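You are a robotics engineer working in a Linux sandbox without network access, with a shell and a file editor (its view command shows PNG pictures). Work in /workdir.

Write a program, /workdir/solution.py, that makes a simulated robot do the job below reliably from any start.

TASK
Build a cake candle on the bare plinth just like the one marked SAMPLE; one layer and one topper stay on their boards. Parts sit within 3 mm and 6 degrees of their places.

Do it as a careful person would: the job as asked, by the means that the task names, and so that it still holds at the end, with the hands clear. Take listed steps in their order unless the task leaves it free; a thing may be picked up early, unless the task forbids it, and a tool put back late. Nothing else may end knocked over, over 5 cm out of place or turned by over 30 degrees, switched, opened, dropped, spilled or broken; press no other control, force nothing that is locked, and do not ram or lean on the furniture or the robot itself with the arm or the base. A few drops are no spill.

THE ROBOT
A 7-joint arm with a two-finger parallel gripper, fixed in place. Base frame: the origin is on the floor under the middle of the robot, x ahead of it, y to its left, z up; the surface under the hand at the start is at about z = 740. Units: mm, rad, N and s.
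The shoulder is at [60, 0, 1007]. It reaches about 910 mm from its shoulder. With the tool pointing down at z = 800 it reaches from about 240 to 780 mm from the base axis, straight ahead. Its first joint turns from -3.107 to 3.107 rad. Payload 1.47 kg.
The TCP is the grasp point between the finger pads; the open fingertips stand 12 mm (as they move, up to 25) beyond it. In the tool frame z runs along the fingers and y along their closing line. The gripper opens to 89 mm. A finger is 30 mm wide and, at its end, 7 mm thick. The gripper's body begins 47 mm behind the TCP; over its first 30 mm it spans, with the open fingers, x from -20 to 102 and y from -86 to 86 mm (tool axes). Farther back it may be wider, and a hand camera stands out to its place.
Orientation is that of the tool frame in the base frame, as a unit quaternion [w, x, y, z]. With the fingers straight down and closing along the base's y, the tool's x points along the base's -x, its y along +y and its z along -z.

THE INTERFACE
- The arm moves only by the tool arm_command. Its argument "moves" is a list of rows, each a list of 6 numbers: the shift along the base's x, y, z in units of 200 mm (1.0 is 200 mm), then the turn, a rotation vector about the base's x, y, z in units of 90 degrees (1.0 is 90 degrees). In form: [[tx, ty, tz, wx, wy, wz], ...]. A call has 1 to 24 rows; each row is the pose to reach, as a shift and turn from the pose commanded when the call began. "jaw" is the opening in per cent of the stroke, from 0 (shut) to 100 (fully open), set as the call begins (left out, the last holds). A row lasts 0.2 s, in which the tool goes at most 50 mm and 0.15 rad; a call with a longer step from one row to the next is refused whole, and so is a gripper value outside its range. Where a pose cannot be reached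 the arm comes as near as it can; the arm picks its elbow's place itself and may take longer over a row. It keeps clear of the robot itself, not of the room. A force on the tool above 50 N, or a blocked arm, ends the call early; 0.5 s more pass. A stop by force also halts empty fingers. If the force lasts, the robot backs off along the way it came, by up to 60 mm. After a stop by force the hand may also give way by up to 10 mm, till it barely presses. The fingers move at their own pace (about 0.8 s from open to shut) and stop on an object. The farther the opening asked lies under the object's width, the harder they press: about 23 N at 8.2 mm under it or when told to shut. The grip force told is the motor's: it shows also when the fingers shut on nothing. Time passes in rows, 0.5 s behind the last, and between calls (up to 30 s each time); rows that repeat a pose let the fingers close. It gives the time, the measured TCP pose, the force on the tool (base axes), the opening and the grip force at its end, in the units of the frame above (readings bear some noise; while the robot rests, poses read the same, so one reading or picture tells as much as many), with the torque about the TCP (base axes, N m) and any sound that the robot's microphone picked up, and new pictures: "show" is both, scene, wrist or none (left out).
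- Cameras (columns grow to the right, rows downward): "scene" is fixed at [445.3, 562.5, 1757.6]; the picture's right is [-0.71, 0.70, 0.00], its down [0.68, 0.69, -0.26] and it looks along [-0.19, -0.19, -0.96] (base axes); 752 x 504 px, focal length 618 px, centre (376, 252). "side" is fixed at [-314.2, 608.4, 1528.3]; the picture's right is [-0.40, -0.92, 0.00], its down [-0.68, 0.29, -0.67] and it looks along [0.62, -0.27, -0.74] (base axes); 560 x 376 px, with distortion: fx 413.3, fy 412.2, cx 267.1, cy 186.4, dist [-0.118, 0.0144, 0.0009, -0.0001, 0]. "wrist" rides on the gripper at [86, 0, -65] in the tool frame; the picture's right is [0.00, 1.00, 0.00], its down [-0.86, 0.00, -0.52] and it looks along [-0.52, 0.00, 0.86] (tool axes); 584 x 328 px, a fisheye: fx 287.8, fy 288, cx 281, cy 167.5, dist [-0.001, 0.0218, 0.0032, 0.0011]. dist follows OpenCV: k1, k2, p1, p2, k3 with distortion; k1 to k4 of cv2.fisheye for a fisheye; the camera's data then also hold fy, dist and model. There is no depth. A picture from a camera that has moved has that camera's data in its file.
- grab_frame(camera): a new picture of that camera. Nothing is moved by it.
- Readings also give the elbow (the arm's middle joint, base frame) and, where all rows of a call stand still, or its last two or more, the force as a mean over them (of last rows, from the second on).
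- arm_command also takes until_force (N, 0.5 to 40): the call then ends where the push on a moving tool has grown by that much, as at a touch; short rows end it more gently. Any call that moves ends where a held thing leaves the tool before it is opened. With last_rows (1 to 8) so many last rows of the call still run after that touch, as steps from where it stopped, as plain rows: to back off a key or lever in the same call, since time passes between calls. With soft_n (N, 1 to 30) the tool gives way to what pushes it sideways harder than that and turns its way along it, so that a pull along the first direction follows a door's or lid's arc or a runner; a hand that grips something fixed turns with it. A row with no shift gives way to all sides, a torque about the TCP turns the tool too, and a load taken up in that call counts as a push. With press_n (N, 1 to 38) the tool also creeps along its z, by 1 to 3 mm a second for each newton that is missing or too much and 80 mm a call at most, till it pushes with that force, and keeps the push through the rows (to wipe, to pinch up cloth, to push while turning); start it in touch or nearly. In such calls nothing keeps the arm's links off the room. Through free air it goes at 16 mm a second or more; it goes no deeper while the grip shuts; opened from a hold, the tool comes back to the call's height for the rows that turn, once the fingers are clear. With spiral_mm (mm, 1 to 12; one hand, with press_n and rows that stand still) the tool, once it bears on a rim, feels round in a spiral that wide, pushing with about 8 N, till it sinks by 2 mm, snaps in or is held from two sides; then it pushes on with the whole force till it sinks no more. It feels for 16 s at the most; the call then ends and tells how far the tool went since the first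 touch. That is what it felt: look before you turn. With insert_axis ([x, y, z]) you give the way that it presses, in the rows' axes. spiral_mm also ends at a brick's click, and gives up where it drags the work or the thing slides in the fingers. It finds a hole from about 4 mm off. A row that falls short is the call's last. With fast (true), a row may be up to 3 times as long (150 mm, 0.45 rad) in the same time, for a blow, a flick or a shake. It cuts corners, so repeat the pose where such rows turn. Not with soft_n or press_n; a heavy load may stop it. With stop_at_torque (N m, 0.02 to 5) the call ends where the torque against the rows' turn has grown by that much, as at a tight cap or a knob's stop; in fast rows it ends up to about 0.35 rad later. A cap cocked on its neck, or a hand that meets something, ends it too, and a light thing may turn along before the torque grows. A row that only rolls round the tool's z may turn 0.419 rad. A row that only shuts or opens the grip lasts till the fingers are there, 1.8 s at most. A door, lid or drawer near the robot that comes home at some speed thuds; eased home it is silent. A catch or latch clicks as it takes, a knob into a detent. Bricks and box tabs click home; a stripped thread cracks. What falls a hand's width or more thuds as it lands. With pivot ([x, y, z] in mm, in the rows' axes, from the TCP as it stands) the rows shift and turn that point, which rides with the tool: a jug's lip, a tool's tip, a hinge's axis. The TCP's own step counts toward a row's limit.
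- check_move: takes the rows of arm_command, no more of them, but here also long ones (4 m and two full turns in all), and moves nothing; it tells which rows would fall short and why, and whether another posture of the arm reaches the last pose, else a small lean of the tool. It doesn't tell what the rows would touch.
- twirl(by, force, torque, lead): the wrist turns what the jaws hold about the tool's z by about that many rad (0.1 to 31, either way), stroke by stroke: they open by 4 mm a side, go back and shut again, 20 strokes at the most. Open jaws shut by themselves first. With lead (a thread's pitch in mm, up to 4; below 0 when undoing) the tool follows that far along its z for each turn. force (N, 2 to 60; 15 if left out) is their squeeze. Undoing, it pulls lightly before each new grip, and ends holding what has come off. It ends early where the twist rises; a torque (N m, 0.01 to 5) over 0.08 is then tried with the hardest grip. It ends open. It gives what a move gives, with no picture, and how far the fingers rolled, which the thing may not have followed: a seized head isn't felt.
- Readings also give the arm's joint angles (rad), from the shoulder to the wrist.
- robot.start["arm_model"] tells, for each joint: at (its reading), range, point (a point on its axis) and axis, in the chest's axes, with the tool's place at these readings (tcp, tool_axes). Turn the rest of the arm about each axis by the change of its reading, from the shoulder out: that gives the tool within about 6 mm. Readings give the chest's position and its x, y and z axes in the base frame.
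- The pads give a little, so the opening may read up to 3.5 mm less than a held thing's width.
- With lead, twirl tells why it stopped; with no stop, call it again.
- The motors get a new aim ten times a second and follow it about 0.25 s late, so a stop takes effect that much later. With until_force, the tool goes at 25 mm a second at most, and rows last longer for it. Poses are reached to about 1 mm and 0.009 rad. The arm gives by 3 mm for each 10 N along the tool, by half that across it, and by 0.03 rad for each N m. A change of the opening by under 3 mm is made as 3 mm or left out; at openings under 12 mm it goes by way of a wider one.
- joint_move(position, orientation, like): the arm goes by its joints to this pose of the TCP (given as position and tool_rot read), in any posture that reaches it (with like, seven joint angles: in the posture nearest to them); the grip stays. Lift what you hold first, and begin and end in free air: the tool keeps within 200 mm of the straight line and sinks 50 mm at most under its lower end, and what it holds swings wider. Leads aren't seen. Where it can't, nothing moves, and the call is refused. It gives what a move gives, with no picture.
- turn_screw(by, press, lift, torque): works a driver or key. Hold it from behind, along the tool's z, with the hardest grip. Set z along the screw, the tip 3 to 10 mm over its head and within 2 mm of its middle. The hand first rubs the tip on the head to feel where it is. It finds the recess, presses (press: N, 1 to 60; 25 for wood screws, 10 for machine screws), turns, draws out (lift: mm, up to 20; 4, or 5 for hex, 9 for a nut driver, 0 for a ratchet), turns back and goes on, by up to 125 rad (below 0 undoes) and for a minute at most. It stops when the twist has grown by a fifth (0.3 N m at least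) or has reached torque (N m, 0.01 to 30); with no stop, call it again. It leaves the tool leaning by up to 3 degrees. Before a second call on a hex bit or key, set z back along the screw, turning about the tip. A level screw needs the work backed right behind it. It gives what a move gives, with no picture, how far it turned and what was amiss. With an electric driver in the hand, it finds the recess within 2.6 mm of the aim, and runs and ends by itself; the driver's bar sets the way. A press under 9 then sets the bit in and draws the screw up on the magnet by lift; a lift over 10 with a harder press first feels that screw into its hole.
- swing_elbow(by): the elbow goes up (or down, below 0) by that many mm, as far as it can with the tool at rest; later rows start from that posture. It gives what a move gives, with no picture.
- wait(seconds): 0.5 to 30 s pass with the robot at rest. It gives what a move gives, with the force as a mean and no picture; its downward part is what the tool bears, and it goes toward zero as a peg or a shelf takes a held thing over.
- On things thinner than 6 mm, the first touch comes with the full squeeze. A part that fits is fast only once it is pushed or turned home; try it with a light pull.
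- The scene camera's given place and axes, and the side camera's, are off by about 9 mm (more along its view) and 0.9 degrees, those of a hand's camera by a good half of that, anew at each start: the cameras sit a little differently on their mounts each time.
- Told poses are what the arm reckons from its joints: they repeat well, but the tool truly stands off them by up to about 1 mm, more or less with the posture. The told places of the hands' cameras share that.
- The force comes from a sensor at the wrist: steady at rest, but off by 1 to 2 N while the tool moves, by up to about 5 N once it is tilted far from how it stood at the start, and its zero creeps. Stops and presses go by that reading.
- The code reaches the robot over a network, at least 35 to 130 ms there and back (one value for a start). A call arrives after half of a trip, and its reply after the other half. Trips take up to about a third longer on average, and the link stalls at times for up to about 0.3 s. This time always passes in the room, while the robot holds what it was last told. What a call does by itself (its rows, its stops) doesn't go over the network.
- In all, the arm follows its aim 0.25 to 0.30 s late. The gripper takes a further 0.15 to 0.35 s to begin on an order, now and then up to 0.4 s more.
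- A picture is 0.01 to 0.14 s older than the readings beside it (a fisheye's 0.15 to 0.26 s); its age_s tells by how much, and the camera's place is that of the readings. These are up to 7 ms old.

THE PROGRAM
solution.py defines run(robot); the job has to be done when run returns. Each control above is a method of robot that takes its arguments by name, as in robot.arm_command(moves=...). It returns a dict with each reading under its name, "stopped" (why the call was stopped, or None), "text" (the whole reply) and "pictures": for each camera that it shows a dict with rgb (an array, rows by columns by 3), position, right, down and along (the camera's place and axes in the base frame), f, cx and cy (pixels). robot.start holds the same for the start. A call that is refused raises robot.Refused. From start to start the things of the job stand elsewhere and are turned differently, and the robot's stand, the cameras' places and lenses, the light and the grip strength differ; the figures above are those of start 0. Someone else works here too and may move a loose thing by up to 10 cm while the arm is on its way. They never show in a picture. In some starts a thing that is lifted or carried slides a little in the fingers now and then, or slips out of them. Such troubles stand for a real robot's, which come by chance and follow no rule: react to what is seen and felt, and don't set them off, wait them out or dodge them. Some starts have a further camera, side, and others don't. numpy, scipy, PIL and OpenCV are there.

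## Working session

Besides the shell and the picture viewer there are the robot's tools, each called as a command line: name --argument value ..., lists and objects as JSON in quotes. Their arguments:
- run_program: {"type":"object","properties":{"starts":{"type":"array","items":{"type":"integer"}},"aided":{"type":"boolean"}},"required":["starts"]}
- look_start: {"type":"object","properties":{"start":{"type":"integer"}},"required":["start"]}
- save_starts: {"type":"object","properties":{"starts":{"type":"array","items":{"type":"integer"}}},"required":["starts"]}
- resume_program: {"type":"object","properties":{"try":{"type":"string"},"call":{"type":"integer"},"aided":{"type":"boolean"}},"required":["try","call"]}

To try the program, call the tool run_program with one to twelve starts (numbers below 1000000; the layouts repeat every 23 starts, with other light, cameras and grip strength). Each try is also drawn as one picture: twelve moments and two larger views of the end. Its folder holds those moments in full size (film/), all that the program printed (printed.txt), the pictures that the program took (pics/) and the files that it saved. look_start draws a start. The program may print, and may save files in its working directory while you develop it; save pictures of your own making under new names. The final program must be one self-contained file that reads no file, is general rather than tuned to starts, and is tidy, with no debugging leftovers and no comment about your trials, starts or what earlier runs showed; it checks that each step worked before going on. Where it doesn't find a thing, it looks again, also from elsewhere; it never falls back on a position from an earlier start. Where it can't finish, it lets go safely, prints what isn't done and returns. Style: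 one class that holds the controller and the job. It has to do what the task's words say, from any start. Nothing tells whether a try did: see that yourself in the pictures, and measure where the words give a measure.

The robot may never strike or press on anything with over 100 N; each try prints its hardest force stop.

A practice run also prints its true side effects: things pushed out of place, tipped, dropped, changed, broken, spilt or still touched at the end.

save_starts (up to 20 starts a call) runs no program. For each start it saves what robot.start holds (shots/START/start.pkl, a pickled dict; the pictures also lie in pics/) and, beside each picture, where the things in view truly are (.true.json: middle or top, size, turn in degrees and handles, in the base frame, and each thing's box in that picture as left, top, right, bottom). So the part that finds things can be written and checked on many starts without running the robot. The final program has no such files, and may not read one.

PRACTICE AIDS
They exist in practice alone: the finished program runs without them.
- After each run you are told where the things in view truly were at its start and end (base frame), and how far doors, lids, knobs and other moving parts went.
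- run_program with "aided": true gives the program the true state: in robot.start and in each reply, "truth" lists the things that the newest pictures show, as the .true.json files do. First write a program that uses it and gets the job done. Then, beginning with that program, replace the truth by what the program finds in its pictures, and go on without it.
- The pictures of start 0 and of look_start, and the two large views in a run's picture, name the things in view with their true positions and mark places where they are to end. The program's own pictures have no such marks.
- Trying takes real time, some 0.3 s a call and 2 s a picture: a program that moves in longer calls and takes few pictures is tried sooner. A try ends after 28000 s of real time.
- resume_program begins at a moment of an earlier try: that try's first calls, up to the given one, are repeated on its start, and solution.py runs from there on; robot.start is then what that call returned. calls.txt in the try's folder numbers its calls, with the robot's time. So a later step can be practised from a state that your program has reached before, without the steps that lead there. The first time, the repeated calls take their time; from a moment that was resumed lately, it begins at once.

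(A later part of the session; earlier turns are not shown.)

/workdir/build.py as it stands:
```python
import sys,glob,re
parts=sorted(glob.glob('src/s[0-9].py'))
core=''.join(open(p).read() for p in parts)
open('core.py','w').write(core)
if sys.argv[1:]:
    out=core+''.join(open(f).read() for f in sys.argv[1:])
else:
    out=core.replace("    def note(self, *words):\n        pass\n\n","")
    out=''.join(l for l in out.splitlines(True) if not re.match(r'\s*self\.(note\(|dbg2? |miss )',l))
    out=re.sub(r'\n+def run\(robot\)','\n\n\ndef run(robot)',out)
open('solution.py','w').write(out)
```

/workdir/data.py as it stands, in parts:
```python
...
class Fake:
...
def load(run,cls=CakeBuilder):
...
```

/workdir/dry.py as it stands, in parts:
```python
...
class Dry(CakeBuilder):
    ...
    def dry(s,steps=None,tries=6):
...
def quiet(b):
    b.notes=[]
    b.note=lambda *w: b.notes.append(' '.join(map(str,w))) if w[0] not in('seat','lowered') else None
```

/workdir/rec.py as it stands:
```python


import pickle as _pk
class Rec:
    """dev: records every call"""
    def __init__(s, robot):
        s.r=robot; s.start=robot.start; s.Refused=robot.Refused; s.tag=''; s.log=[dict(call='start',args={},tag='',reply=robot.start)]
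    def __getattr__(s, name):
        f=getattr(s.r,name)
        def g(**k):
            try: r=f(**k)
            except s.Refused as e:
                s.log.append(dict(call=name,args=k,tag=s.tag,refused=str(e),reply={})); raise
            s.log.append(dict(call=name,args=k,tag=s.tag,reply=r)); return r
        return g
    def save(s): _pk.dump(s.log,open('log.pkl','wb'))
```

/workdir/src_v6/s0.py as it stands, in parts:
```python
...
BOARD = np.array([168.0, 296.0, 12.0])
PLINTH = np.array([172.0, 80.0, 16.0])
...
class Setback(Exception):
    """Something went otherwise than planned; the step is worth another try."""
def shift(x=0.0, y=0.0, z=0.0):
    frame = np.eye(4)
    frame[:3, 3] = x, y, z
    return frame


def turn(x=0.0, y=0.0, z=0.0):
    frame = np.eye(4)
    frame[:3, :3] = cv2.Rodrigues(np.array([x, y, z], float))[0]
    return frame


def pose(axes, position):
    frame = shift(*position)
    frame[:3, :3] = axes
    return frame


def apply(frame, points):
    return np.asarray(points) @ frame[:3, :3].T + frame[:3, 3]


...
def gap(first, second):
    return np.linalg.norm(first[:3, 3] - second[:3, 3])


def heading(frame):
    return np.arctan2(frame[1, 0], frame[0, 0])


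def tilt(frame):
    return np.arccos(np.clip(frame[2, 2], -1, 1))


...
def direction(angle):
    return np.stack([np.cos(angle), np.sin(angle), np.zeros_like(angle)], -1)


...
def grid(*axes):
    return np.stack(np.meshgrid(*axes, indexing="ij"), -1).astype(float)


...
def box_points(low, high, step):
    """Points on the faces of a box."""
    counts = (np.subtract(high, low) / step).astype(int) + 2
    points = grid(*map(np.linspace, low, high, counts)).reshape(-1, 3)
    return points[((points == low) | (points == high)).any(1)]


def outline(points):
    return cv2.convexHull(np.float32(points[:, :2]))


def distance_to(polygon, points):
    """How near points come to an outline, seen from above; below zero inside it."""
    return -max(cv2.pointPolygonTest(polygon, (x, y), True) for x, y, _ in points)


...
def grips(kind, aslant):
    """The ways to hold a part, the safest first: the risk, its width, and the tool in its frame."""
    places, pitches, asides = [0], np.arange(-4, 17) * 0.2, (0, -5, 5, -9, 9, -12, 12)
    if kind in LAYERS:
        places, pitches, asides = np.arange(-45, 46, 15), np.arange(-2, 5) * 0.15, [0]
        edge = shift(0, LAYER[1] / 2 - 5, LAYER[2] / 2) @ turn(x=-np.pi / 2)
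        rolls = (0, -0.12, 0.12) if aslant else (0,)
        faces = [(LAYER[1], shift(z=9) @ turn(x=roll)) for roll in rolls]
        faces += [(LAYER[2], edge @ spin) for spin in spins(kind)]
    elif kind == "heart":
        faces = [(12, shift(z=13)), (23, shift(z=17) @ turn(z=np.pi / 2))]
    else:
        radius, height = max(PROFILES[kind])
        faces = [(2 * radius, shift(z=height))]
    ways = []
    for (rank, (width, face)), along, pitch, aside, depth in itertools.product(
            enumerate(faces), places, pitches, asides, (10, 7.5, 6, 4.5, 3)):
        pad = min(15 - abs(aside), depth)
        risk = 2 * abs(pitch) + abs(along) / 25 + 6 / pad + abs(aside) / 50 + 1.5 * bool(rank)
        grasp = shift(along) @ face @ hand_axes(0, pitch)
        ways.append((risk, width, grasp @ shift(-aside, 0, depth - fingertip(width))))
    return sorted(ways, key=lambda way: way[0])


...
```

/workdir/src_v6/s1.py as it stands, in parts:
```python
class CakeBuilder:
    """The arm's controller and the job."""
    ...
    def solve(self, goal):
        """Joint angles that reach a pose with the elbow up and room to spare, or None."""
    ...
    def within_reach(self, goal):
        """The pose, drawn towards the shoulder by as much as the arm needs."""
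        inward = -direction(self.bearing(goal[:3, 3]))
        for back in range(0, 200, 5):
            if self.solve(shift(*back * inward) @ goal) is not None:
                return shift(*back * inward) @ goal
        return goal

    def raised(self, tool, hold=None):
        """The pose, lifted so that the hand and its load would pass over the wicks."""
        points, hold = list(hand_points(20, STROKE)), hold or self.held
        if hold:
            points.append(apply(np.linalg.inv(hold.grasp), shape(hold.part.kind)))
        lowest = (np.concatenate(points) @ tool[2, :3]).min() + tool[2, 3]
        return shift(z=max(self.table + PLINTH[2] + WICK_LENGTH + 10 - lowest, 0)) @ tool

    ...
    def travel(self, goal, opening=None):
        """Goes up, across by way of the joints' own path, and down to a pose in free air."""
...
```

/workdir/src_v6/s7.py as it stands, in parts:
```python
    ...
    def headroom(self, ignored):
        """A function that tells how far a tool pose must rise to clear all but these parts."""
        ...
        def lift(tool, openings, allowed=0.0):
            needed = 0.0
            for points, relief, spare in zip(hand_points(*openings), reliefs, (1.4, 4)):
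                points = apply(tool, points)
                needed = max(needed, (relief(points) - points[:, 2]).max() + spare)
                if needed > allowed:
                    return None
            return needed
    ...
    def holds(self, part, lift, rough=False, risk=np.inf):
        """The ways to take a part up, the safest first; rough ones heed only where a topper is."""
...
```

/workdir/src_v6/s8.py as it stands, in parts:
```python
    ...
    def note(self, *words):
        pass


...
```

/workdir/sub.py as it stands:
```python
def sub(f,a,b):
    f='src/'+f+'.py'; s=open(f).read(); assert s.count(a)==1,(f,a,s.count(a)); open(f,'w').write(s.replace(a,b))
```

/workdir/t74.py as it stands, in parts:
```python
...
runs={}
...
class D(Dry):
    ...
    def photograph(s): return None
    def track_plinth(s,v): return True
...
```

```bash
cd /workdir && python3 - <<'E'
from sub import sub
sub('s7','''        sides = [pose(upright[:3, :3], over[:3, 3] + side * upright[:3, 1]) for side in (-115, 115)]
''','''        sides = [pose(upright[:3, :3], over[:3, 3] + side * upright[:3, 1]) for side in (-115, 115)]
        sides = [self.within_reach(self.raised(side)) for side in sides]
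''')
sub('s7','''            self.travel(self.within_reach(self.raised(beside)))
            found = self.track_plinth([self.photograph()])
            self.note("plinth", self.dbg, self.plinth[:2, 3].round(1))
            if found:
                return
''','''            if self.solve(beside) is not None:
                self.travel(beside)
                if self.track_plinth([self.photograph()]):
                    self.note("plinth", self.dbg, self.plinth[:2, 3].round(1))
                    return
''')
E
python3 build.py; cat > t75.py <<'E'
import sys
from t74 import *
def one(lay,k,sb=0):
    L=pickle.load(open(runs[lay]+'/log.pkl','rb')); f=Fake(); f.start=L[0]['reply']
    for e in L:
        if 'mem2' in e and pickle.loads(e['mem2'])['steps']: break
    b=D(f); rng=np.random.default_rng(lay*100+k)
    for n,v in pickle.loads(e['mem2']).items(): setattr(b,n,v)
    b.bare=L[0]['bare']; p0=b.plinth.copy()
    if k: b.plinth=shift(*rng.uniform(-25,25,2))@b.plinth@turn(z=rng.uniform(-.3,.3))
    b.setbacks=sb
    quiet(b); ok=b.dry(None,8); print(lay,k,ok,p0[:2,3],np.degrees(heading(p0)).round(),b.plinth[:2,3],np.degrees(heading(b.plinth)).round(),b.shoulder)
    if not ok: print('\n'.join(b.notes[-7:]))
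    return b
if __name__=='__main__':
    for a in [(1,0),(1,1),(1,4),(1,4,2),(4,1),(4,2),(4,3),(10,3),(10,3,2),(21,3)]: one(*a)
E
time python3 t75.py
```

```text
1 0 True [453.97 557.55] 29.0 [453.97 557.55] 29.0 [  59.8    0.  1007. ]
1 1 True [453.97 557.55] 29.0 [476.15 550.52] 39.0 [  59.8    0.  1007. ]
1 4 False [453.97 557.55] 29.0 [470.9  567.16] 19.0 [  59.8    0.  1007. ]
pick swirl [ 0.   0.  26.4] 0.0 
aside swirl [514. 264. 779.] 0.0
pick swirl [ 0.   0.  26.4] 0.0 
aside swirl [514. 264. 779.] 0.0
pick swirl [ 0.   0.  26.4] 0.0 
aside swirl [514. 264. 779.] 0.0
LOOP
1 4 False [453.97 557.55] 29.0 [470.9  567.16] 19.0 [  59.8    0.  1007. ]
pick swirl [ 0.   0.  26.4] 0.0 
aside swirl [514. 264. 779.] 0.0
pick swirl [ 0.   0.  26.4] 0.0 
aside swirl [514. 264. 779.] 0.0
pick swirl [ 0.   0.  26.4] 0.0 
aside swirl [514. 264. 779.] 0.0
LOOP
4 1 True [493.53 520.37] 33.0 [503.2 514.6] 18.0 [  60.     0.  1006.9]
4 2 True [493.53 520.37] 33.0 [481.77 538.81] 24.0 [  60.     0.  1006.9]
4 3 True [493.53 520.37] 33.0 [477.41 542.24] 25.0 [  60.     0.  1006.9]
10 3 False [497.   474.92] 121.0 [481.39 462.76] 121.0 [  60.2    0.  1006.8]
drag brown [-143.   83.    0.] 0.7 0.5 0 
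SETBACK the brown part cannot be gripped
10 3 False [497.   474.92] 121.0 [481.39 462.76] 121.0 [  60.2    0.  1006.8]
drag brown [-143.   83.    0.] 0.7 0.5 0 
SETBACK the brown part cannot be gripped
21 3 True [426.32 371.2 ] 28.0 [448.79 377.95] 11.0 [  60.1    0.2 1007.1]
real	1m32.298s
user	1m29.214s
sys	0m3.080s
```

```bash
cd /workdir && cat > t76.py <<'E'
from t75 import *
b=one(10,0); print('\n'.join(b.notes[:4]))
L=pickle.load(open(runs[10]+'/log.pkl','rb'))
for e in L:
    if 'mem2' in e and pickle.loads(e['mem2'])['steps']: break
m=pickle.loads(e['mem2'])
for p in m['parts']: print(p.kind,p.pose[:3,3],np.degrees(heading(p.pose)).round(), np.degrees(tilt(p.pose)).round())
print([ (x[:2,3],np.degrees(heading(x)).round()) for x in m['boards']], m['sample'][:2,3], runs[10])
b=one(10,3)
for p in b.parts: print(p.kind,p.pose[:3,3],np.degrees(heading(p.pose)).round(), np.degrees(tilt(p.pose)).round())
E
python3 t76.py
```

```text
10 0 True [497.   474.92] 121.0 [497.   474.92] 121.0 [  60.2    0.  1006.8]
pick cream [ 0.   0.  24.1] 0.0 
aside cream [460. 340. 764.] 0.0
drag brown [-64. -39.   0.] 0.3 0.3 60 press
pick brown [ 0.   0.  24.1] 0.0 
brown [725.07 411.2  751.66] -28.0 0.0
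pink [648.54 270.34 751.66] 151.0 0.0
yellow [278.7  594.82 751.66] 123.0 0.0
cream [686.47 340.82 751.66] -28.0 0.0
white [344.95 640.44 751.66] 124.0 0.0
green [411.2  684.82 751.66] 123.0 0.0
heart [572.49 238.04 751.66] 0.0 0.0
strawberry [194.52 600.64 751.66] 0.0 0.0
macaron [664.9  185.32 751.66] 0.0 0.0
blueberry [253.03 515.31 751.66] 0.0 0.0
swirl [223.03 555.31 751.66] 0.0 0.0
swirl [614.99 208.04 751.66] 0.0 0.0
[(array([669.69, 311.43]), np.float64(152.0)), (array([317.19, 621.43]), np.float64(124.0))] [604.53 597.01] runs/035_start447
10 3 False [497.   474.92] 121.0 [481.39 462.76] 121.0 [  60.2    0.  1006.8]
drag brown [-143.   83.    0.] 0.7 0.5 0 
SETBACK the brown part cannot be gripped
brown [582.45 494.38 739.66] -28.0 0.0
pink [648.54 270.34 751.66] 151.0 0.0
yellow [278.7  594.82 751.66] 123.0 0.0
cream [686.47 340.82 751.66] -28.0 0.0
white [344.95 640.44 751.66] 124.0 0.0
green [411.2  684.82 751.66] 123.0 0.0
heart [572.49 238.04 751.66] 0.0 0.0
strawberry [194.52 600.64 751.66] 0.0 0.0
macaron [664.9  185.32 751.66] 0.0 0.0
blueberry [253.03 515.31 751.66] 0.0 0.0
swirl [223.03 555.31 751.66] 0.0 0.0
swirl [614.99 208.04 751.66] 0.0 0.0
```

```bash
cd /workdir && head -3 t30.py t45.py t57.py t63.py | cut -c1-200; cat t63.py | head -50
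```

```text
==> t30.py <==
# random fallen states of toppers / layers near the cake: does the planner get them home?
from dry import *
import sys, multiprocessing as mp

==> t45.py <==
# inverted macarons anywhere
from t30 import *
def case2(seed):

==> t57.py <==
# toppers close against the plinth
from t30 import *
def case3(seed):

==> t63.py <==
# layers dropped beside the plinth, resting on whatever is there
from t30 import *
def rest(relief,flat,k=1.0):
# layers dropped beside the plinth, resting on whatever is there
from t30 import *
def rest(relief,flat,k=1.0):
    S=grid(np.linspace(-66,66,23),np.linspace(-24,24,13)).reshape(-1,2)
    h=relief(apply(flat,np.c_[S*(1,k),0*S[:,0]]))
    z,a,c=optimize.linprog([1,0,0],-np.c_[np.ones(len(S)),S*(1,k)],-h,bounds=(None,None)).x
    return shift(z=z)@flat@turn(x=np.arctan(c),y=-np.arctan(a))
def rest2(relief,xy,yaw):
    flat=shift(*xy)@turn(z=yaw); T=rest(relief,flat); return rest(relief,flat,np.cos(min(tilt(T),0.7)))
D2=Dry
def setup(seed):
    rng=np.random.default_rng(seed); run=RUNS[seed%len(RUNS)]; start,mems,bare=B[run]
    f=Fake(); f.start=start; b=D2(f); n=int(rng.integers(0,5))
    for k,v in pickle.loads(mems[n]).items(): setattr(b,k,v)
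    for q in b.parts: q.dropped=False
    b.bare=bare; quiet(b); st=b.steps[n]; p=[q for q in b.parts if q.kind==st.kind][0]; R=b.relief(0,[p]); b.setbacks=1
    for _ in range(1000):
        if rng.random()<0.7: x,y,a=rng.normal()*8,rng.choice([-1,1])*rng.uniform(40,90),rng.normal()*0.08
        else: x,y,a=rng.uniform(-150,150),rng.uniform(-130,130),rng.normal()*0.4
        T=rest2(R,apply(b.plinth,[x,y,0])[:2],heading(b.plinth)+a)
        if tilt(T)<0.75 and T[2,3]<b.table+35: p.pose=T; break
    return b,p,st
def case4(seed):
    b,p,st=setup(seed); where=apply(np.linalg.inv(b.plinth),p.pose[:3,3]).round(); tl=round(np.degrees(tilt(p.pose))); t0=time.time()
    try: ok=b.dry([st],8)
    except Exception as e: ok=False; b.notes.append(repr(e))
    return seed,ok,p.kind,where,tl,round(time.time()-t0),b.notes
if __name__=='__main__':
    a,z=map(int,sys.argv[1:3])
    with mp.Pool(2) as pool: R=pool.map(case4,range(a,z),1)
    print(sum(r[1] for r in R),len(R),'time',np.percentile([r[5] for r in R],[50,90,100]),'actions',np.bincount([sum(n.startswith(('pick','drag')) for n in r[6]) for r in R]),'drags',sum(any(n.startswith('drag') for n in r[6]) for r in R))
    print('tilts',np.histogram([r[4] for r in R],[0,3,12,22,32,50])[0],'failed',[r[0] for r in R if not r[1]])
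    for r in [r for r in R if not r[1]][:int(sys.argv[3])]: print(*r[:6],' | '.join(r[6])[:110])
```

```bash
cd /workdir && cat > mk3.py <<'E'
from t74 import *
C={}
for lay in sorted(runs):
    L=pickle.load(open(runs[lay]+'/log.pkl','rb'))
    for e in L:
        if 'mem2' in e and pickle.loads(e['mem2'])['steps']: break
    C[lay]=(L[0]['reply'],e['mem2'],L[0]['bare'])
pickle.dump(C,open('lay23.pkl','wb'))
for lay,(st,m,bare) in C.items():
    m=pickle.loads(m); sh=np.array([60,0])
    def pol(T):
        d=T[:2,3]-sh; b=np.degrees(np.arctan2(d[1],d[0])); return '%3d %3d %4d'%(np.hypot(*d),b,(np.degrees(heading(T))-b+90)%180-90)
    P={p.kind:p for p in m['parts']}
    print('%2d'%lay,'pl',pol(m['plinth']),'| sa',pol(m['sample']),'| br',pol(P['brown'].pose),'| wh',pol(P['white'].pose),'| he',pol(P['heart'].pose)[:7],'| st',pol(P['strawberry'].pose)[:7], '|',np.round(m['table']))
print(list(m))
E
python3 mk3.py
```

```text
 0 pl 590  54   -5 | sa 761  54   72 | br 626  38  -74 | wh 696  76   45 | he 397  37 | st 643  89 | 740.0
 1 pl 682  54  -25 | sa 862  51   65 | br 705  36  -77 | wh 747  71   58 | he 473  37 | st 662  82 | 740.0
 2 pl 605  57   68 | sa 742  49  -69 | br 638  29  -76 | wh 699  80   75 | he 406  29 | st 577  88 | 742.0
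 3 pl 587  44  -44 | sa 741  42   55 | br 640  21  -65 | wh 620  63   71 | he 415  15 | st 508  74 | 740.0
 4 pl 677  50  -17 | sa 855  46  -83 | br 746  30  -79 | wh 734  72   51 | he 515  32 | st 664  83 | 740.0
 5 pl 486  46  -14 | sa 695  44   64 | br 662  17  -83 | wh 581  66   67 | he 433  21 | st 480  79 | 740.0
 6 pl 459  63  -24 | sa 720  52   58 | br 633  34  -78 | wh 655  77   62 | he 401  35 | st 561  89 | 740.0
 7 pl 519  41   69 | sa 709  41   68 | br 704  19  -78 | wh 637  73   79 | he 472  20 | st 500  78 | 740.0
 8 pl 596  45    4 | sa 750  40  -88 | br 718  19  -73 | wh 638  70   78 | he 486  18 | st 511  79 | 740.0
 9 pl 603  46   87 | sa 745  47   62 | br 719  25  -71 | wh 631  68   53 | he 488  23 | st 562  82 | 740.0
10 pl 645  47   73 | sa 808  47  -65 | br 781  31  -60 | wh 700  66   58 | he 565  24 | st 615  77 | 740.0
11 pl 691  56  -78 | sa 850  52   70 | br 788  30   83 | wh 718  74   52 | he 575  38 | st 649  86 | 740.0
12 pl 614  56   81 | sa 822  54  -78 | br 797  32  -80 | wh 696  74   58 | he 567  33 | st 610  85 | 740.0
13 pl 502  45   61 | sa 764  49  -74 | br 713  22  -79 | wh 588  70   47 | he 481  23 | st 533  85 | 740.0
14 pl 549  45   85 | sa 822  48  -65 | br 767  25  -85 | wh 621  67   69 | he 539  28 | st 529  81 | 741.0
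15 pl 592  55   -9 | sa 802  48  -74 | br 648  33  -80 | wh 694  74   64 | he 417  36 | st 594  84 | 740.0
16 pl 591  57   45 | sa 760  55   67 | br 648  35  -58 | wh 669  78   61 | he 434  26 | st 577  90 | 740.0
17 pl 628  55   77 | sa 813  51  -85 | br 787  32  -78 | wh 759  70   62 | he 502  28 | st 661  80 | 741.0
18 pl 579  54    6 | sa 776  50   69 | br 604  37  -62 | wh 668  73   44 | he 385  28 | st 619  86 | 741.0
19 pl 564  60   78 | sa 710  54   50 | br 632  29   86 | wh 623  81   49 | he 416  39 | st 560  95 | 740.0
20 pl 634  54  -35 | sa 870  56   62 | br 713  39  -83 | wh 764  77   70 | he 483  42 | st 653  86 | 740.0
21 pl 521  45  -17 | sa 719  48  -66 | br 682  21  -88 | wh 579  71   58 | he 457  27 | st 525  91 | 741.0
22 pl 466  60   77 | sa 697  56   73 | br 600  29   89 | wh 576  79   57 | he 379  37 | st 497  93 | 740.0
['mount', 'table', 'table_colour', 'plinth', 'sample', 'boards', 'parts', 'steps', 'held', 'homes']
```

```bash
cd /workdir && cat > t77.py <<'E'
# synthetic layouts, dry
from dry import *
import sys, multiprocessing as mp
C=pickle.load(open('lay23.pkl','rb'))
class D(Dry):
    def watch_plinth(s,g):
        try: CakeBuilder.watch_plinth(s,g)
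        except Setback as e: raise Setback('WATCH '+s.held.part.kind+' '+str(e))
    def photograph(s): return None
    def track_plinth(s,v): return True
    dbg=None
def about(T,d,a): return shift(*d)@shift(*T[:2,3])@turn(z=a)@shift(*-T[:2,3])
def rim(T,size): return apply(T,box_points(size*(-.5,-.5,0),size*(.5,.5,0),10))
def make(seed,mode):
    rng=np.random.default_rng(seed); lay=seed%23; st,mem,bare=C[lay]; f=Fake(); f.start=st; b=D(f)
    for _ in range(3000):
        for n,v in pickle.loads(mem).items(): setattr(b,n,v)
        if mode==0:
            own=[min((0,1),key=lambda i:gap(b.boards[i],p.pose)) for p in b.parts]
            for i in (0,1):
                M=about(b.boards[i],rng.uniform(-25,25,2),rng.uniform(-.2,.2)); b.boards[i]=M@b.boards[i]
                for p,o in zip(b.parts,own):
                    if o==i: p.pose=M@p.pose
            b.plinth=about(b.plinth,rng.uniform(-35,35,2),rng.uniform(-1.6,1.6))@b.plinth
            b.sample=about(b.sample,rng.uniform(-25,25,2),rng.uniform(-.3,.3))@b.sample
        else:
            b.plinth=about(b.plinth,rng.uniform(40,100)*direction(rng.uniform(0,6.3))[:2],rng.uniform(-.35,.35))@b.plinth
        R=[rim(b.plinth,PLINTH),rim(b.sample,PLINTH)]+[rim(x,BOARD) for x in b.boards]
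        ok=all(min(distance_to(outline(x),y),distance_to(outline(y),x))>(25 if mode==0 else 10) for x,y in itertools.combinations(R,2))
        r=lambda T:np.linalg.norm(T[:2,3]-b.shoulder[:2])
        if ok and (mode or r(b.plinth)<705 and max(r(p.pose) for p in b.parts if p.kind!='green')<810): break
    hull=outline(bare.data); G=grid(np.arange(-100,1000,5),np.arange(-100,1000,5)).reshape(-1,2)
    keep=[cv2.pointPolygonTest(hull,tuple(g),False)>0 and all(cv2.pointPolygonTest(o,tuple(g),True)<-20 for o in O) for O in [[outline(x) for x in R]] for g in G]
    b.bare=spatial.cKDTree(G[keep]); quiet(b)
    return b
def pol(b,T):
    d=T[:2,3]-b.shoulder[:2]; a=np.degrees(np.arctan2(d[1],d[0])); return '%3d %3d %4d'%(np.hypot(*d),a,(np.degrees(heading(T))-a+90)%180-90)
def case(a):
    b=make(*a); br=pol(b,[p for p in b.parts if p.kind=='brown'][0].pose); ok=b.dry(None,8)
    if not ok: b.setbacks=2; b.held=None; ok=2*b.dry(None,8)
    return a[0],int(ok),'pl',pol(b,b.plinth),'br',br,sum(n.startswith(('aside','drag')) for n in b.notes),' | '.join(b.notes[-3:]) if ok!=1 else ''
if __name__=='__main__':
    mode,a,z=map(int,sys.argv[1:4])
    with mp.Pool(2) as pool: R=pool.map(case,[(s,mode) for s in range(a,z)],1)
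    print(sum(r[1]>0 for r in R),len(R),'extra actions',np.bincount([r[6] for r in R]))
    for r in R:
        if r[1]!=1: print(*r)
E
time python3 t77.py 0 0 115
```

```text
114 115 extra actions [77  5 23  6  3  0  0  0  0  0  0  0  0  0  0  0  1]
93 0 pl 699  52   25 br 726  35  -77 16 pick swirl [ 0.   0.  26.4] 0.0  | aside swirl [509. 265. 779.] 0.0 | LOOP
real	5m6.668s
user	9m42.418s
sys	0m18.225s
```

```bash
cd /workdir && time python3 t77.py 1 0 92
```

```text
89 92 extra actions [63  5 17  4  0  0  0  0  0  0  0  0  0  0  0  0  1  2]
27 0 pl 718  56  -38 br 746  30  -79 17 pick swirl [ 0.   0.  26.4] 0.0  | aside swirl [526. 232. 778.] 0.0 | LOOP
47 0 pl 703  51  -29 br 705  36  -77 16 pick swirl [ 0.   0.  26.4] 0.0  | aside swirl [320. 460. 767.] 0.0 | LOOP
73 0 pl 715  54  -31 br 746  30  -79 17 pick swirl [ 0.   0.  26.4] 0.0  | aside swirl [526. 232. 778.] 0.0 | LOOP
real	3m50.772s
user	7m24.218s
sys	0m7.404s
```

```bash
cd /workdir && cat > t78.py <<'E'
from t77 import *
for a in [(93,0),(27,1),(47,1)]:
    b=make(*a); b.dry(b.steps[:8],8)
    for st in b.steps[8:]:
        p=[q for q in b.parts if q.kind=='swirl'][0]; lift=b.headroom([p]); sites=np.array([b.plinth@s for s in st.seats])
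        out={}
        for risk,w,g in grips('swirl',False):
            pitch=round(np.arccos(-g[2,2]),2)
            if pitch>0.85: continue
            hold=Record(part=p,width=w,grasp=g)
            for goal in sites@g:
                reach=b.solve(goal) is not None and b.solve(b.raised(goal,hold)) is not None if risk<2*pitch+0.61 else None
                if reach is None: break
                ang=int(round(np.degrees(heading(np.linalg.inv(b.plinth)@goal@turn(z=np.pi/2)))))
                if reach: out.setdefault((pitch,np.sign(g[0,2]).item()),[]).append((ang,lift(goal,(w,w+7),99).round()))
        print(a,pol(b,sites[0]),{k:[(x,int(y)) for x,y in v] for k,v in out.items() if len(v)<13})
E
python3 t78.py
```

```text
(93, 0) 675  51   26 {(np.float64(0.4), -1.0): [(-30, 35), (-15, 35), (0, 36), (15, 36), (30, 36), (45, 36), (90, 12), (105, 25), (120, 34), (135, 36), (150, 36), (165, 36)], (np.float64(0.6), -1.0): [(-30, 37), (-15, 37), (0, 38), (15, 38), (30, 38), (90, 18), (105, 26), (120, 32), (135, 38), (150, 38)], (np.float64(0.6), 1.0): [(-90, 18), (-75, 26), (-60, 32), (-45, 38), (-30, 38), (150, 37), (165, 37), (180, 38), (-165, 38), (-150, 38)], (np.float64(0.8), -1.0): [(-15, 39), (0, 39), (15, 39), (30, 39), (90, 22), (105, 27), (120, 30), (135, 35), (150, 39)], (np.float64(0.8), 1.0): [(-90, 22), (-75, 27), (-60, 30), (-45, 35), (-30, 39), (165, 39), (180, 39), (-165, 39), (-150, 39)]}
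(93, 0) 722  53   24 {(np.float64(0.2), -1.0): [(0, 31), (15, 33), (30, 33), (90, 10), (105, 26), (120, 33), (135, 33)], (np.float64(0.2), 1.0): [(-90, 10), (-75, 26), (-60, 33), (-45, 33), (180, 31), (-165, 33), (-150, 33), (-135, 33), (-120, 33), (-105, 30)], (np.float64(0.4), -1.0): [(0, 34), (15, 35), (30, 35), (45, 35), (90, 12), (105, 24), (120, 35), (135, 35)], (np.float64(0.4), 1.0): [(-90, 12), (-75, 24), (-60, 35), (-45, 35), (180, 34), (-165, 35), (-150, 35), (-135, 35), (-120, 35), (-105, 26)], (np.float64(0.6), -1.0): [(0, 37), (15, 37), (30, 37), (45, 37), (90, 14), (105, 25), (120, 31), (135, 37)], (np.float64(0.6), 1.0): [(-90, 14), (-75, 25), (-60, 31), (-45, 37), (180, 37), (-165, 37), (-150, 37), (-135, 37)], (np.float64(0.8), -1.0): [(0, 38), (15, 38), (30, 38), (90, 19), (105, 26), (120, 31), (135, 34)], (np.float64(0.8), 1.0): [(-90, 19), (-75, 26), (-60, 31), (-45, 34), (180, 38), (-165, 38), (-150, 38)]}
(27, 1) 697  57  -39 {(np.float64(0.2), -1.0): [(45, 29), (60, 28), (75, 28), (90, 10), (105, 27), (165, 30), (180, 32), (-165, 33), (-150, 33), (-135, 33)], (np.float64(0.4), -1.0): [(45, 30), (60, 30), (75, 25), (90, 12), (105, 25), (150, 30), (165, 31), (180, 34), (-165, 35), (-150, 35)], (np.float64(0.4), 1.0): [(-90, 12), (-75, 25), (-60, 30), (-45, 30), (-30, 30), (-15, 31), (0, 34), (15, 35), (30, 35), (-135, 30), (-120, 30), (-105, 25)], (np.float64(0.6), -1.0): [(45, 32), (60, 28), (75, 22), (90, 14), (105, 22), (165, 34), (180, 37), (-165, 37), (-150, 37)], (np.float64(0.6), 1.0): [(-90, 14), (-75, 22), (-15, 34), (0, 37), (15, 37), (30, 37), (-135, 32), (-120, 28), (-105, 22)], (np.float64(0.8), -1.0): [(45, 31), (60, 26), (75, 23), (90, 16), (105, 23), (165, 36), (180, 38), (-165, 38), (-150, 38)], (np.float64(0.8), 1.0): [(-90, 16), (-75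, 23), (-15, 36), (0, 38), (15, 38), (30, 38), (-135, 31), (-120, 26), (-105, 23)]}
(27, 1) 738  54  -37 {(np.float64(0.2), -1.0): [(75, 30), (90, 10), (150, 33), (165, 33), (180, 33)], (np.float64(0.2), 1.0): [(-90, 10), (-75, 28), (-60, 33), (-45, 33), (-30, 33), (-15, 33), (0, 33), (-105, 30)], (np.float64(0.4), -1.0): [(60, 35), (75, 26), (90, 12), (105, 26), (150, 35), (165, 35), (180, 36), (-165, 36)], (np.float64(0.4), 1.0): [(-90, 12), (-75, 26), (-60, 35), (-45, 35), (-30, 35), (-15, 35), (0, 36), (15, 36), (-120, 35), (-105, 26)], (np.float64(0.6), -1.0): [(60, 33), (75, 27), (90, 14), (105, 25), (150, 37), (165, 37), (180, 38), (-165, 38)], (np.float64(0.6), 1.0): [(-90, 14), (-75, 25), (-30, 37), (-15, 37), (0, 38), (15, 38), (-120, 33), (-105, 27)], (np.float64(0.8), -1.0): [(60, 31), (75, 28), (90, 19), (165, 39), (180, 39), (-165, 39)], (np.float64(0.8), 1.0): [(-90, 19), (-15, 39), (0, 39), (15, 39), (-120, 31), (-105, 28)]}
(47, 1) 680  52  -30 {(np.float64(0.2), -1.0): [(15, 34), (30, 34), (45, 34), (60, 34), (75, 29), (90, 10), (150, 34), (165, 34), (180, 33), (-165, 33), (-150, 33), (-135, 33)], (np.float64(0.4), -1.0): [(30, 36), (45, 36), (60, 34), (75, 27), (90, 12), (105, 25), (150, 36), (165, 36), (180, 36), (-165, 35), (-150, 35)], (np.float64(0.6), -1.0): [(30, 38), (45, 38), (60, 32), (75, 26), (90, 16), (150, 38), (165, 38), (180, 38), (-165, 37), (-150, 37)], (np.float64(0.6), 1.0): [(-90, 16), (-30, 38), (-15, 38), (0, 38), (15, 37), (30, 37), (-150, 38), (-135, 38), (-120, 32), (-105, 26)], (np.float64(0.8), -1.0): [(30, 39), (45, 35), (60, 32), (75, 27), (90, 20), (150, 39), (165, 39), (180, 39), (-165, 39), (-150, 38)], (np.float64(0.8), 1.0): [(-90, 20), (-30, 39), (-15, 39), (0, 39), (15, 39), (30, 38), (-150, 39), (-135, 35), (-120, 32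), (-105, 27)]}
(47, 1) 725  50  -28 {(np.float64(0.2), -1.0): [(60, 33), (75, 33), (90, 10), (150, 33), (165, 33), (180, 32)], (np.float64(0.2), 1.0): [(-90, 10), (-75, 30), (-60, 33), (-45, 33), (-30, 33), (-15, 33), (0, 32), (-120, 33), (-105, 33)], (np.float64(0.4), -1.0): [(45, 35), (60, 35), (75, 29), (90, 12), (135, 35), (150, 35), (165, 35), (180, 34), (-165, 31)], (np.float64(0.4), 1.0): [(-90, 12), (-75, 26), (-60, 35), (-45, 35), (-30, 35), (-15, 35), (0, 34), (15, 31), (-135, 35), (-120, 35), (-105, 29)], (np.float64(0.6), -1.0): [(45, 37), (60, 33), (75, 27), (90, 14), (150, 37), (165, 37), (180, 37), (-165, 34)], (np.float64(0.6), 1.0): [(-90, 14), (-30, 37), (-15, 37), (0, 37), (15, 34), (-135, 37), (-120, 33), (-105, 27)], (np.float64(0.8), -1.0): [(45, 34), (60, 31), (75, 28), (90, 19), (150, 38), (165, 38), (180, 38), (-165, 38)], (np.float64(0.8), 1.0): [(-90, 19), (-30, 38), (-15, 38), (0, 38), (15, 38), (-135, 34), (-120, 31), (-105, 28)]}
```

```bash
cd /workdir && cat > t79.py <<'E'
from t77 import *
for a in [(93,0),(47,1)]:
    b=make(*a); print(b.dry(b.steps[:8],8), b.dry(b.steps[8:9],8), b.notes[-4:])
    st=[s for s in b.steps if not s.done][0]
    p=[q for q in b.parts if q.kind=='swirl'][0]; lift=b.headroom([p]); sites=[b.plinth@s for s in st.seats]
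    print(pol(b,sites[0]),p.pose[:3,3],[s.kind for s in b.steps if s.done])
    n=0
    for h in b.holds(p,lift):
        n+=1
        if n<400 and n%35==1:
            r=[]
            for goal in np.array(sites)@h.grasp:
                l=lift(goal,(h.width,h.width+7),15)
                if l is not None: g=shift(z=l)@goal; r.append((round(l),b.solve(g) is not None,b.solve(b.raised(g,h)) is not None))
            print(n,round(np.arccos(-h.grasp[2,2]),2),h.grasp[:3,3],r)
    print(n)
E
python3 t79.py
```

```text
True True ['pick macaron [ 0.  -1.1 29.5] 0.2 ', 'plinth None [487.  553.4]', 'pick swirl [-0.   0.  26.4] 0.0 ', 'plinth None [487.  553.4]']
722  53   24 [500.44 253.42 752.34] ['brown', 'pink', 'yellow', 'cream', 'white', 'heart', 'strawberry', 'macaron', 'swirl']
1 0.0 [ 0.    0.   26.42] [(0, False, False), (0, False, False)]
14
True True ['pick macaron [ 0.  -1.1 29.5] 0.2 ', 'plinth None [499.3 548.7]', 'pick swirl [ 0.   0.  26.4] 0.0 ', 'plinth None [499.3 548.7]']
725  50  -28 [186.   610.24 752.34] ['brown', 'pink', 'yellow', 'cream', 'white', 'heart', 'strawberry', 'macaron', 'swirl']
1 0.0 [ 0.    0.   26.42] [(0, False, False), (0, False, False)]
14
```

```bash
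cd /workdir && python3 - <<'E'
from sub import sub
import glob
f=[p for p in glob.glob('src/s*.py') if 'faces = [(2 * radius, shift(z=height))]' in open(p).read()]; print(f)
sub(f[0][4:6],'''        faces = [(2 * radius, shift(z=height))]
''','''        # A swirl is widest so low down that only a higher hold leaves room to pitch the hand.
        rises = (0, 1.2) if kind == "swirl" else (0,)
        faces = [(2 * radius, shift(z=height + rise)) for rise in rises]
''')
E
python3 build.py; cat > t80.py <<'E'
from t77 import *
for a in [(93,0),(27,1),(47,1),(73,1)]:
    b=make(*a); print(b.dry(None,8),[n for n in b.notes if 'swirl' in n])
E
python3 t80.py; cat dev.py; cat stress.py | head -40
```

```text
['src/s0.py']
True ['pick swirl [-0.   0.  26.4] 0.0 ', 'pick swirl [ 0.  -4.5 29. ] 0.2 ']
True ['pick swirl [ 0.   0.  26.4] 0.0 ', 'pick swirl [ 0.  -2.5 30.6] 0.4 ']
True ['pick swirl [ 0.   0.  26.4] 0.0 ', 'pick swirl [ 0.  -4.5 29. ] 0.2 ']
True ['pick swirl [ 0.   0.  26.4] 0.0 ', 'pick swirl [ 0.  -2.5 30.6] 0.4 ']


import traceback as _tb, time as _time
class Dev(CakeBuilder):
    def note(self, *words):
        self.robot.notes.append('%4d %s' % (len(self.robot.log)-1, ' '.join(str(np.round(w,2).tolist()) if isinstance(w,np.ndarray) else str(w) for w in words).replace('np.float64','').replace('np.float32','')))
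        self.robot.log[-1].setdefault('after',[]).append(self.robot.notes[-1])
    def photograph(self):
        v=super().photograph()
        self.memo('mem')
        return v
    def memo(self,key):
        self.robot.log[-1][key]=_pk.dumps({k:getattr(self,k) for k in('mount','table','table_colour','plinth','sample','boards','parts','steps','held','homes')})
        self.robot.log[0]['bare']=self.bare
    def inspect(self,part):
        ok=super().inspect(part); self.memo('mem2'); return ok
def run(robot):
    r=Rec(robot); r.notes=[]; b=Dev(r); t=_time.process_time()
    try: b.build()
    except Exception: print(_tb.format_exc()[-700:])
    finally:
        r.log[0]['granite']=b.granite; r.save(); open('notes.txt','w').write('\n'.join(r.notes)+'\n')
        print('t',b.state['time'],'cpu',round(_time.process_time()-t),'calls',len(r.log))


class Stress(Dev):
    """dev: drops parts on purpose"""
    KINDS=STRESS_KINDS
    def __init__(s,r):
        super().__init__(r); s.rng=np.random.default_rng(int(r.start['pictures']['wrist']['rgb'].sum())); s.done=[]; s.cur=None; s.left=None
    def command(s,poses,**o):
        h=s.held
        if h is not None and h is not s.cur:
            s.cur=h; s.left=None; n=sum(st.done for st in s.steps)
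            if h.part.kind in s.KINDS and n not in s.done:
                s.done.append(n); s.left=STRESS_WHEN(s,h)
        if h is not None and s.left is not None and 'until_force' not in o:
            for i,p in enumerate(poses):
                if s.left(p):
                    s.left=None
                    if i>1: super().command(poses[:i-1],**o)
                    s.held=None
                    super().command((poses[max(i-1,0):]+[poses[-1]]*3)[:3],jaw=min(100.,100*(h.width+14)/89))
                    s.note('FORCED DROP',h.part.kind,s.tool[:3,3].round())
                    s.held=h
                    super().command([s.tool]*3,jaw=0.)
                    return
        super().command(poses,**o)
    def inspect(s,part):
        ok=super().inspect(part)
        name={'swirl':'cream swirl'}.get(part.kind,part.kind)
        T=[t for t in s.robot.log[-1]['reply'].get('truth',[]) if (t['name']==name or t['name'] in(f'wax {name}',f'{name} wax layer'))]
        if T:
            t=min(T,key=lambda t:np.linalg.norm(t['centre']-part.pose[:3,3]))
            P=apply(part.pose,shape(part.kind)); z=shape(part.kind)[:,2]; c=apply(part.pose,[0,0,(z.min()+z.max())/2])
            s.note('   truth',part.kind,t['centre'],'tilt',t.get('tilt',0),'yaw',t['yaw'],'| found' if ok else '| LOST',(c-t['centre']).round(1),'tilt',round(np.degrees(tilt(part.pose))))
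        return ok
    def persist(s,task,tries):
        n=len(s.robot.log); r=Dev.persist(s,task,tries)
        if not r and hasattr(task,'args'):
            print('FAILED',task.args[0].kind,n)
            if task.args[0].kind not in LAYERS: return 9
        return r
```

```bash
cd /workdir && cat > force.py <<'E'


class Forced(Dev):
    def holds(s,part,lift,rough=False,risk=np.inf):
        H=super().holds(part,lift,rough,risk)
        if part.kind!='swirl' or tilt(part.pose)>0.1: return H
        want=0.2 if sum(st.done for st in s.steps)==8 else 0.4
        return (h for h in H if abs(np.arccos(-h.grasp[2,2])-want)<0.02 and h.grasp[2,3]>0)
Dev_=Dev; Dev=Forced
E
python3 build.py rec.py dev.py force.py
```

```text
(no output)
```

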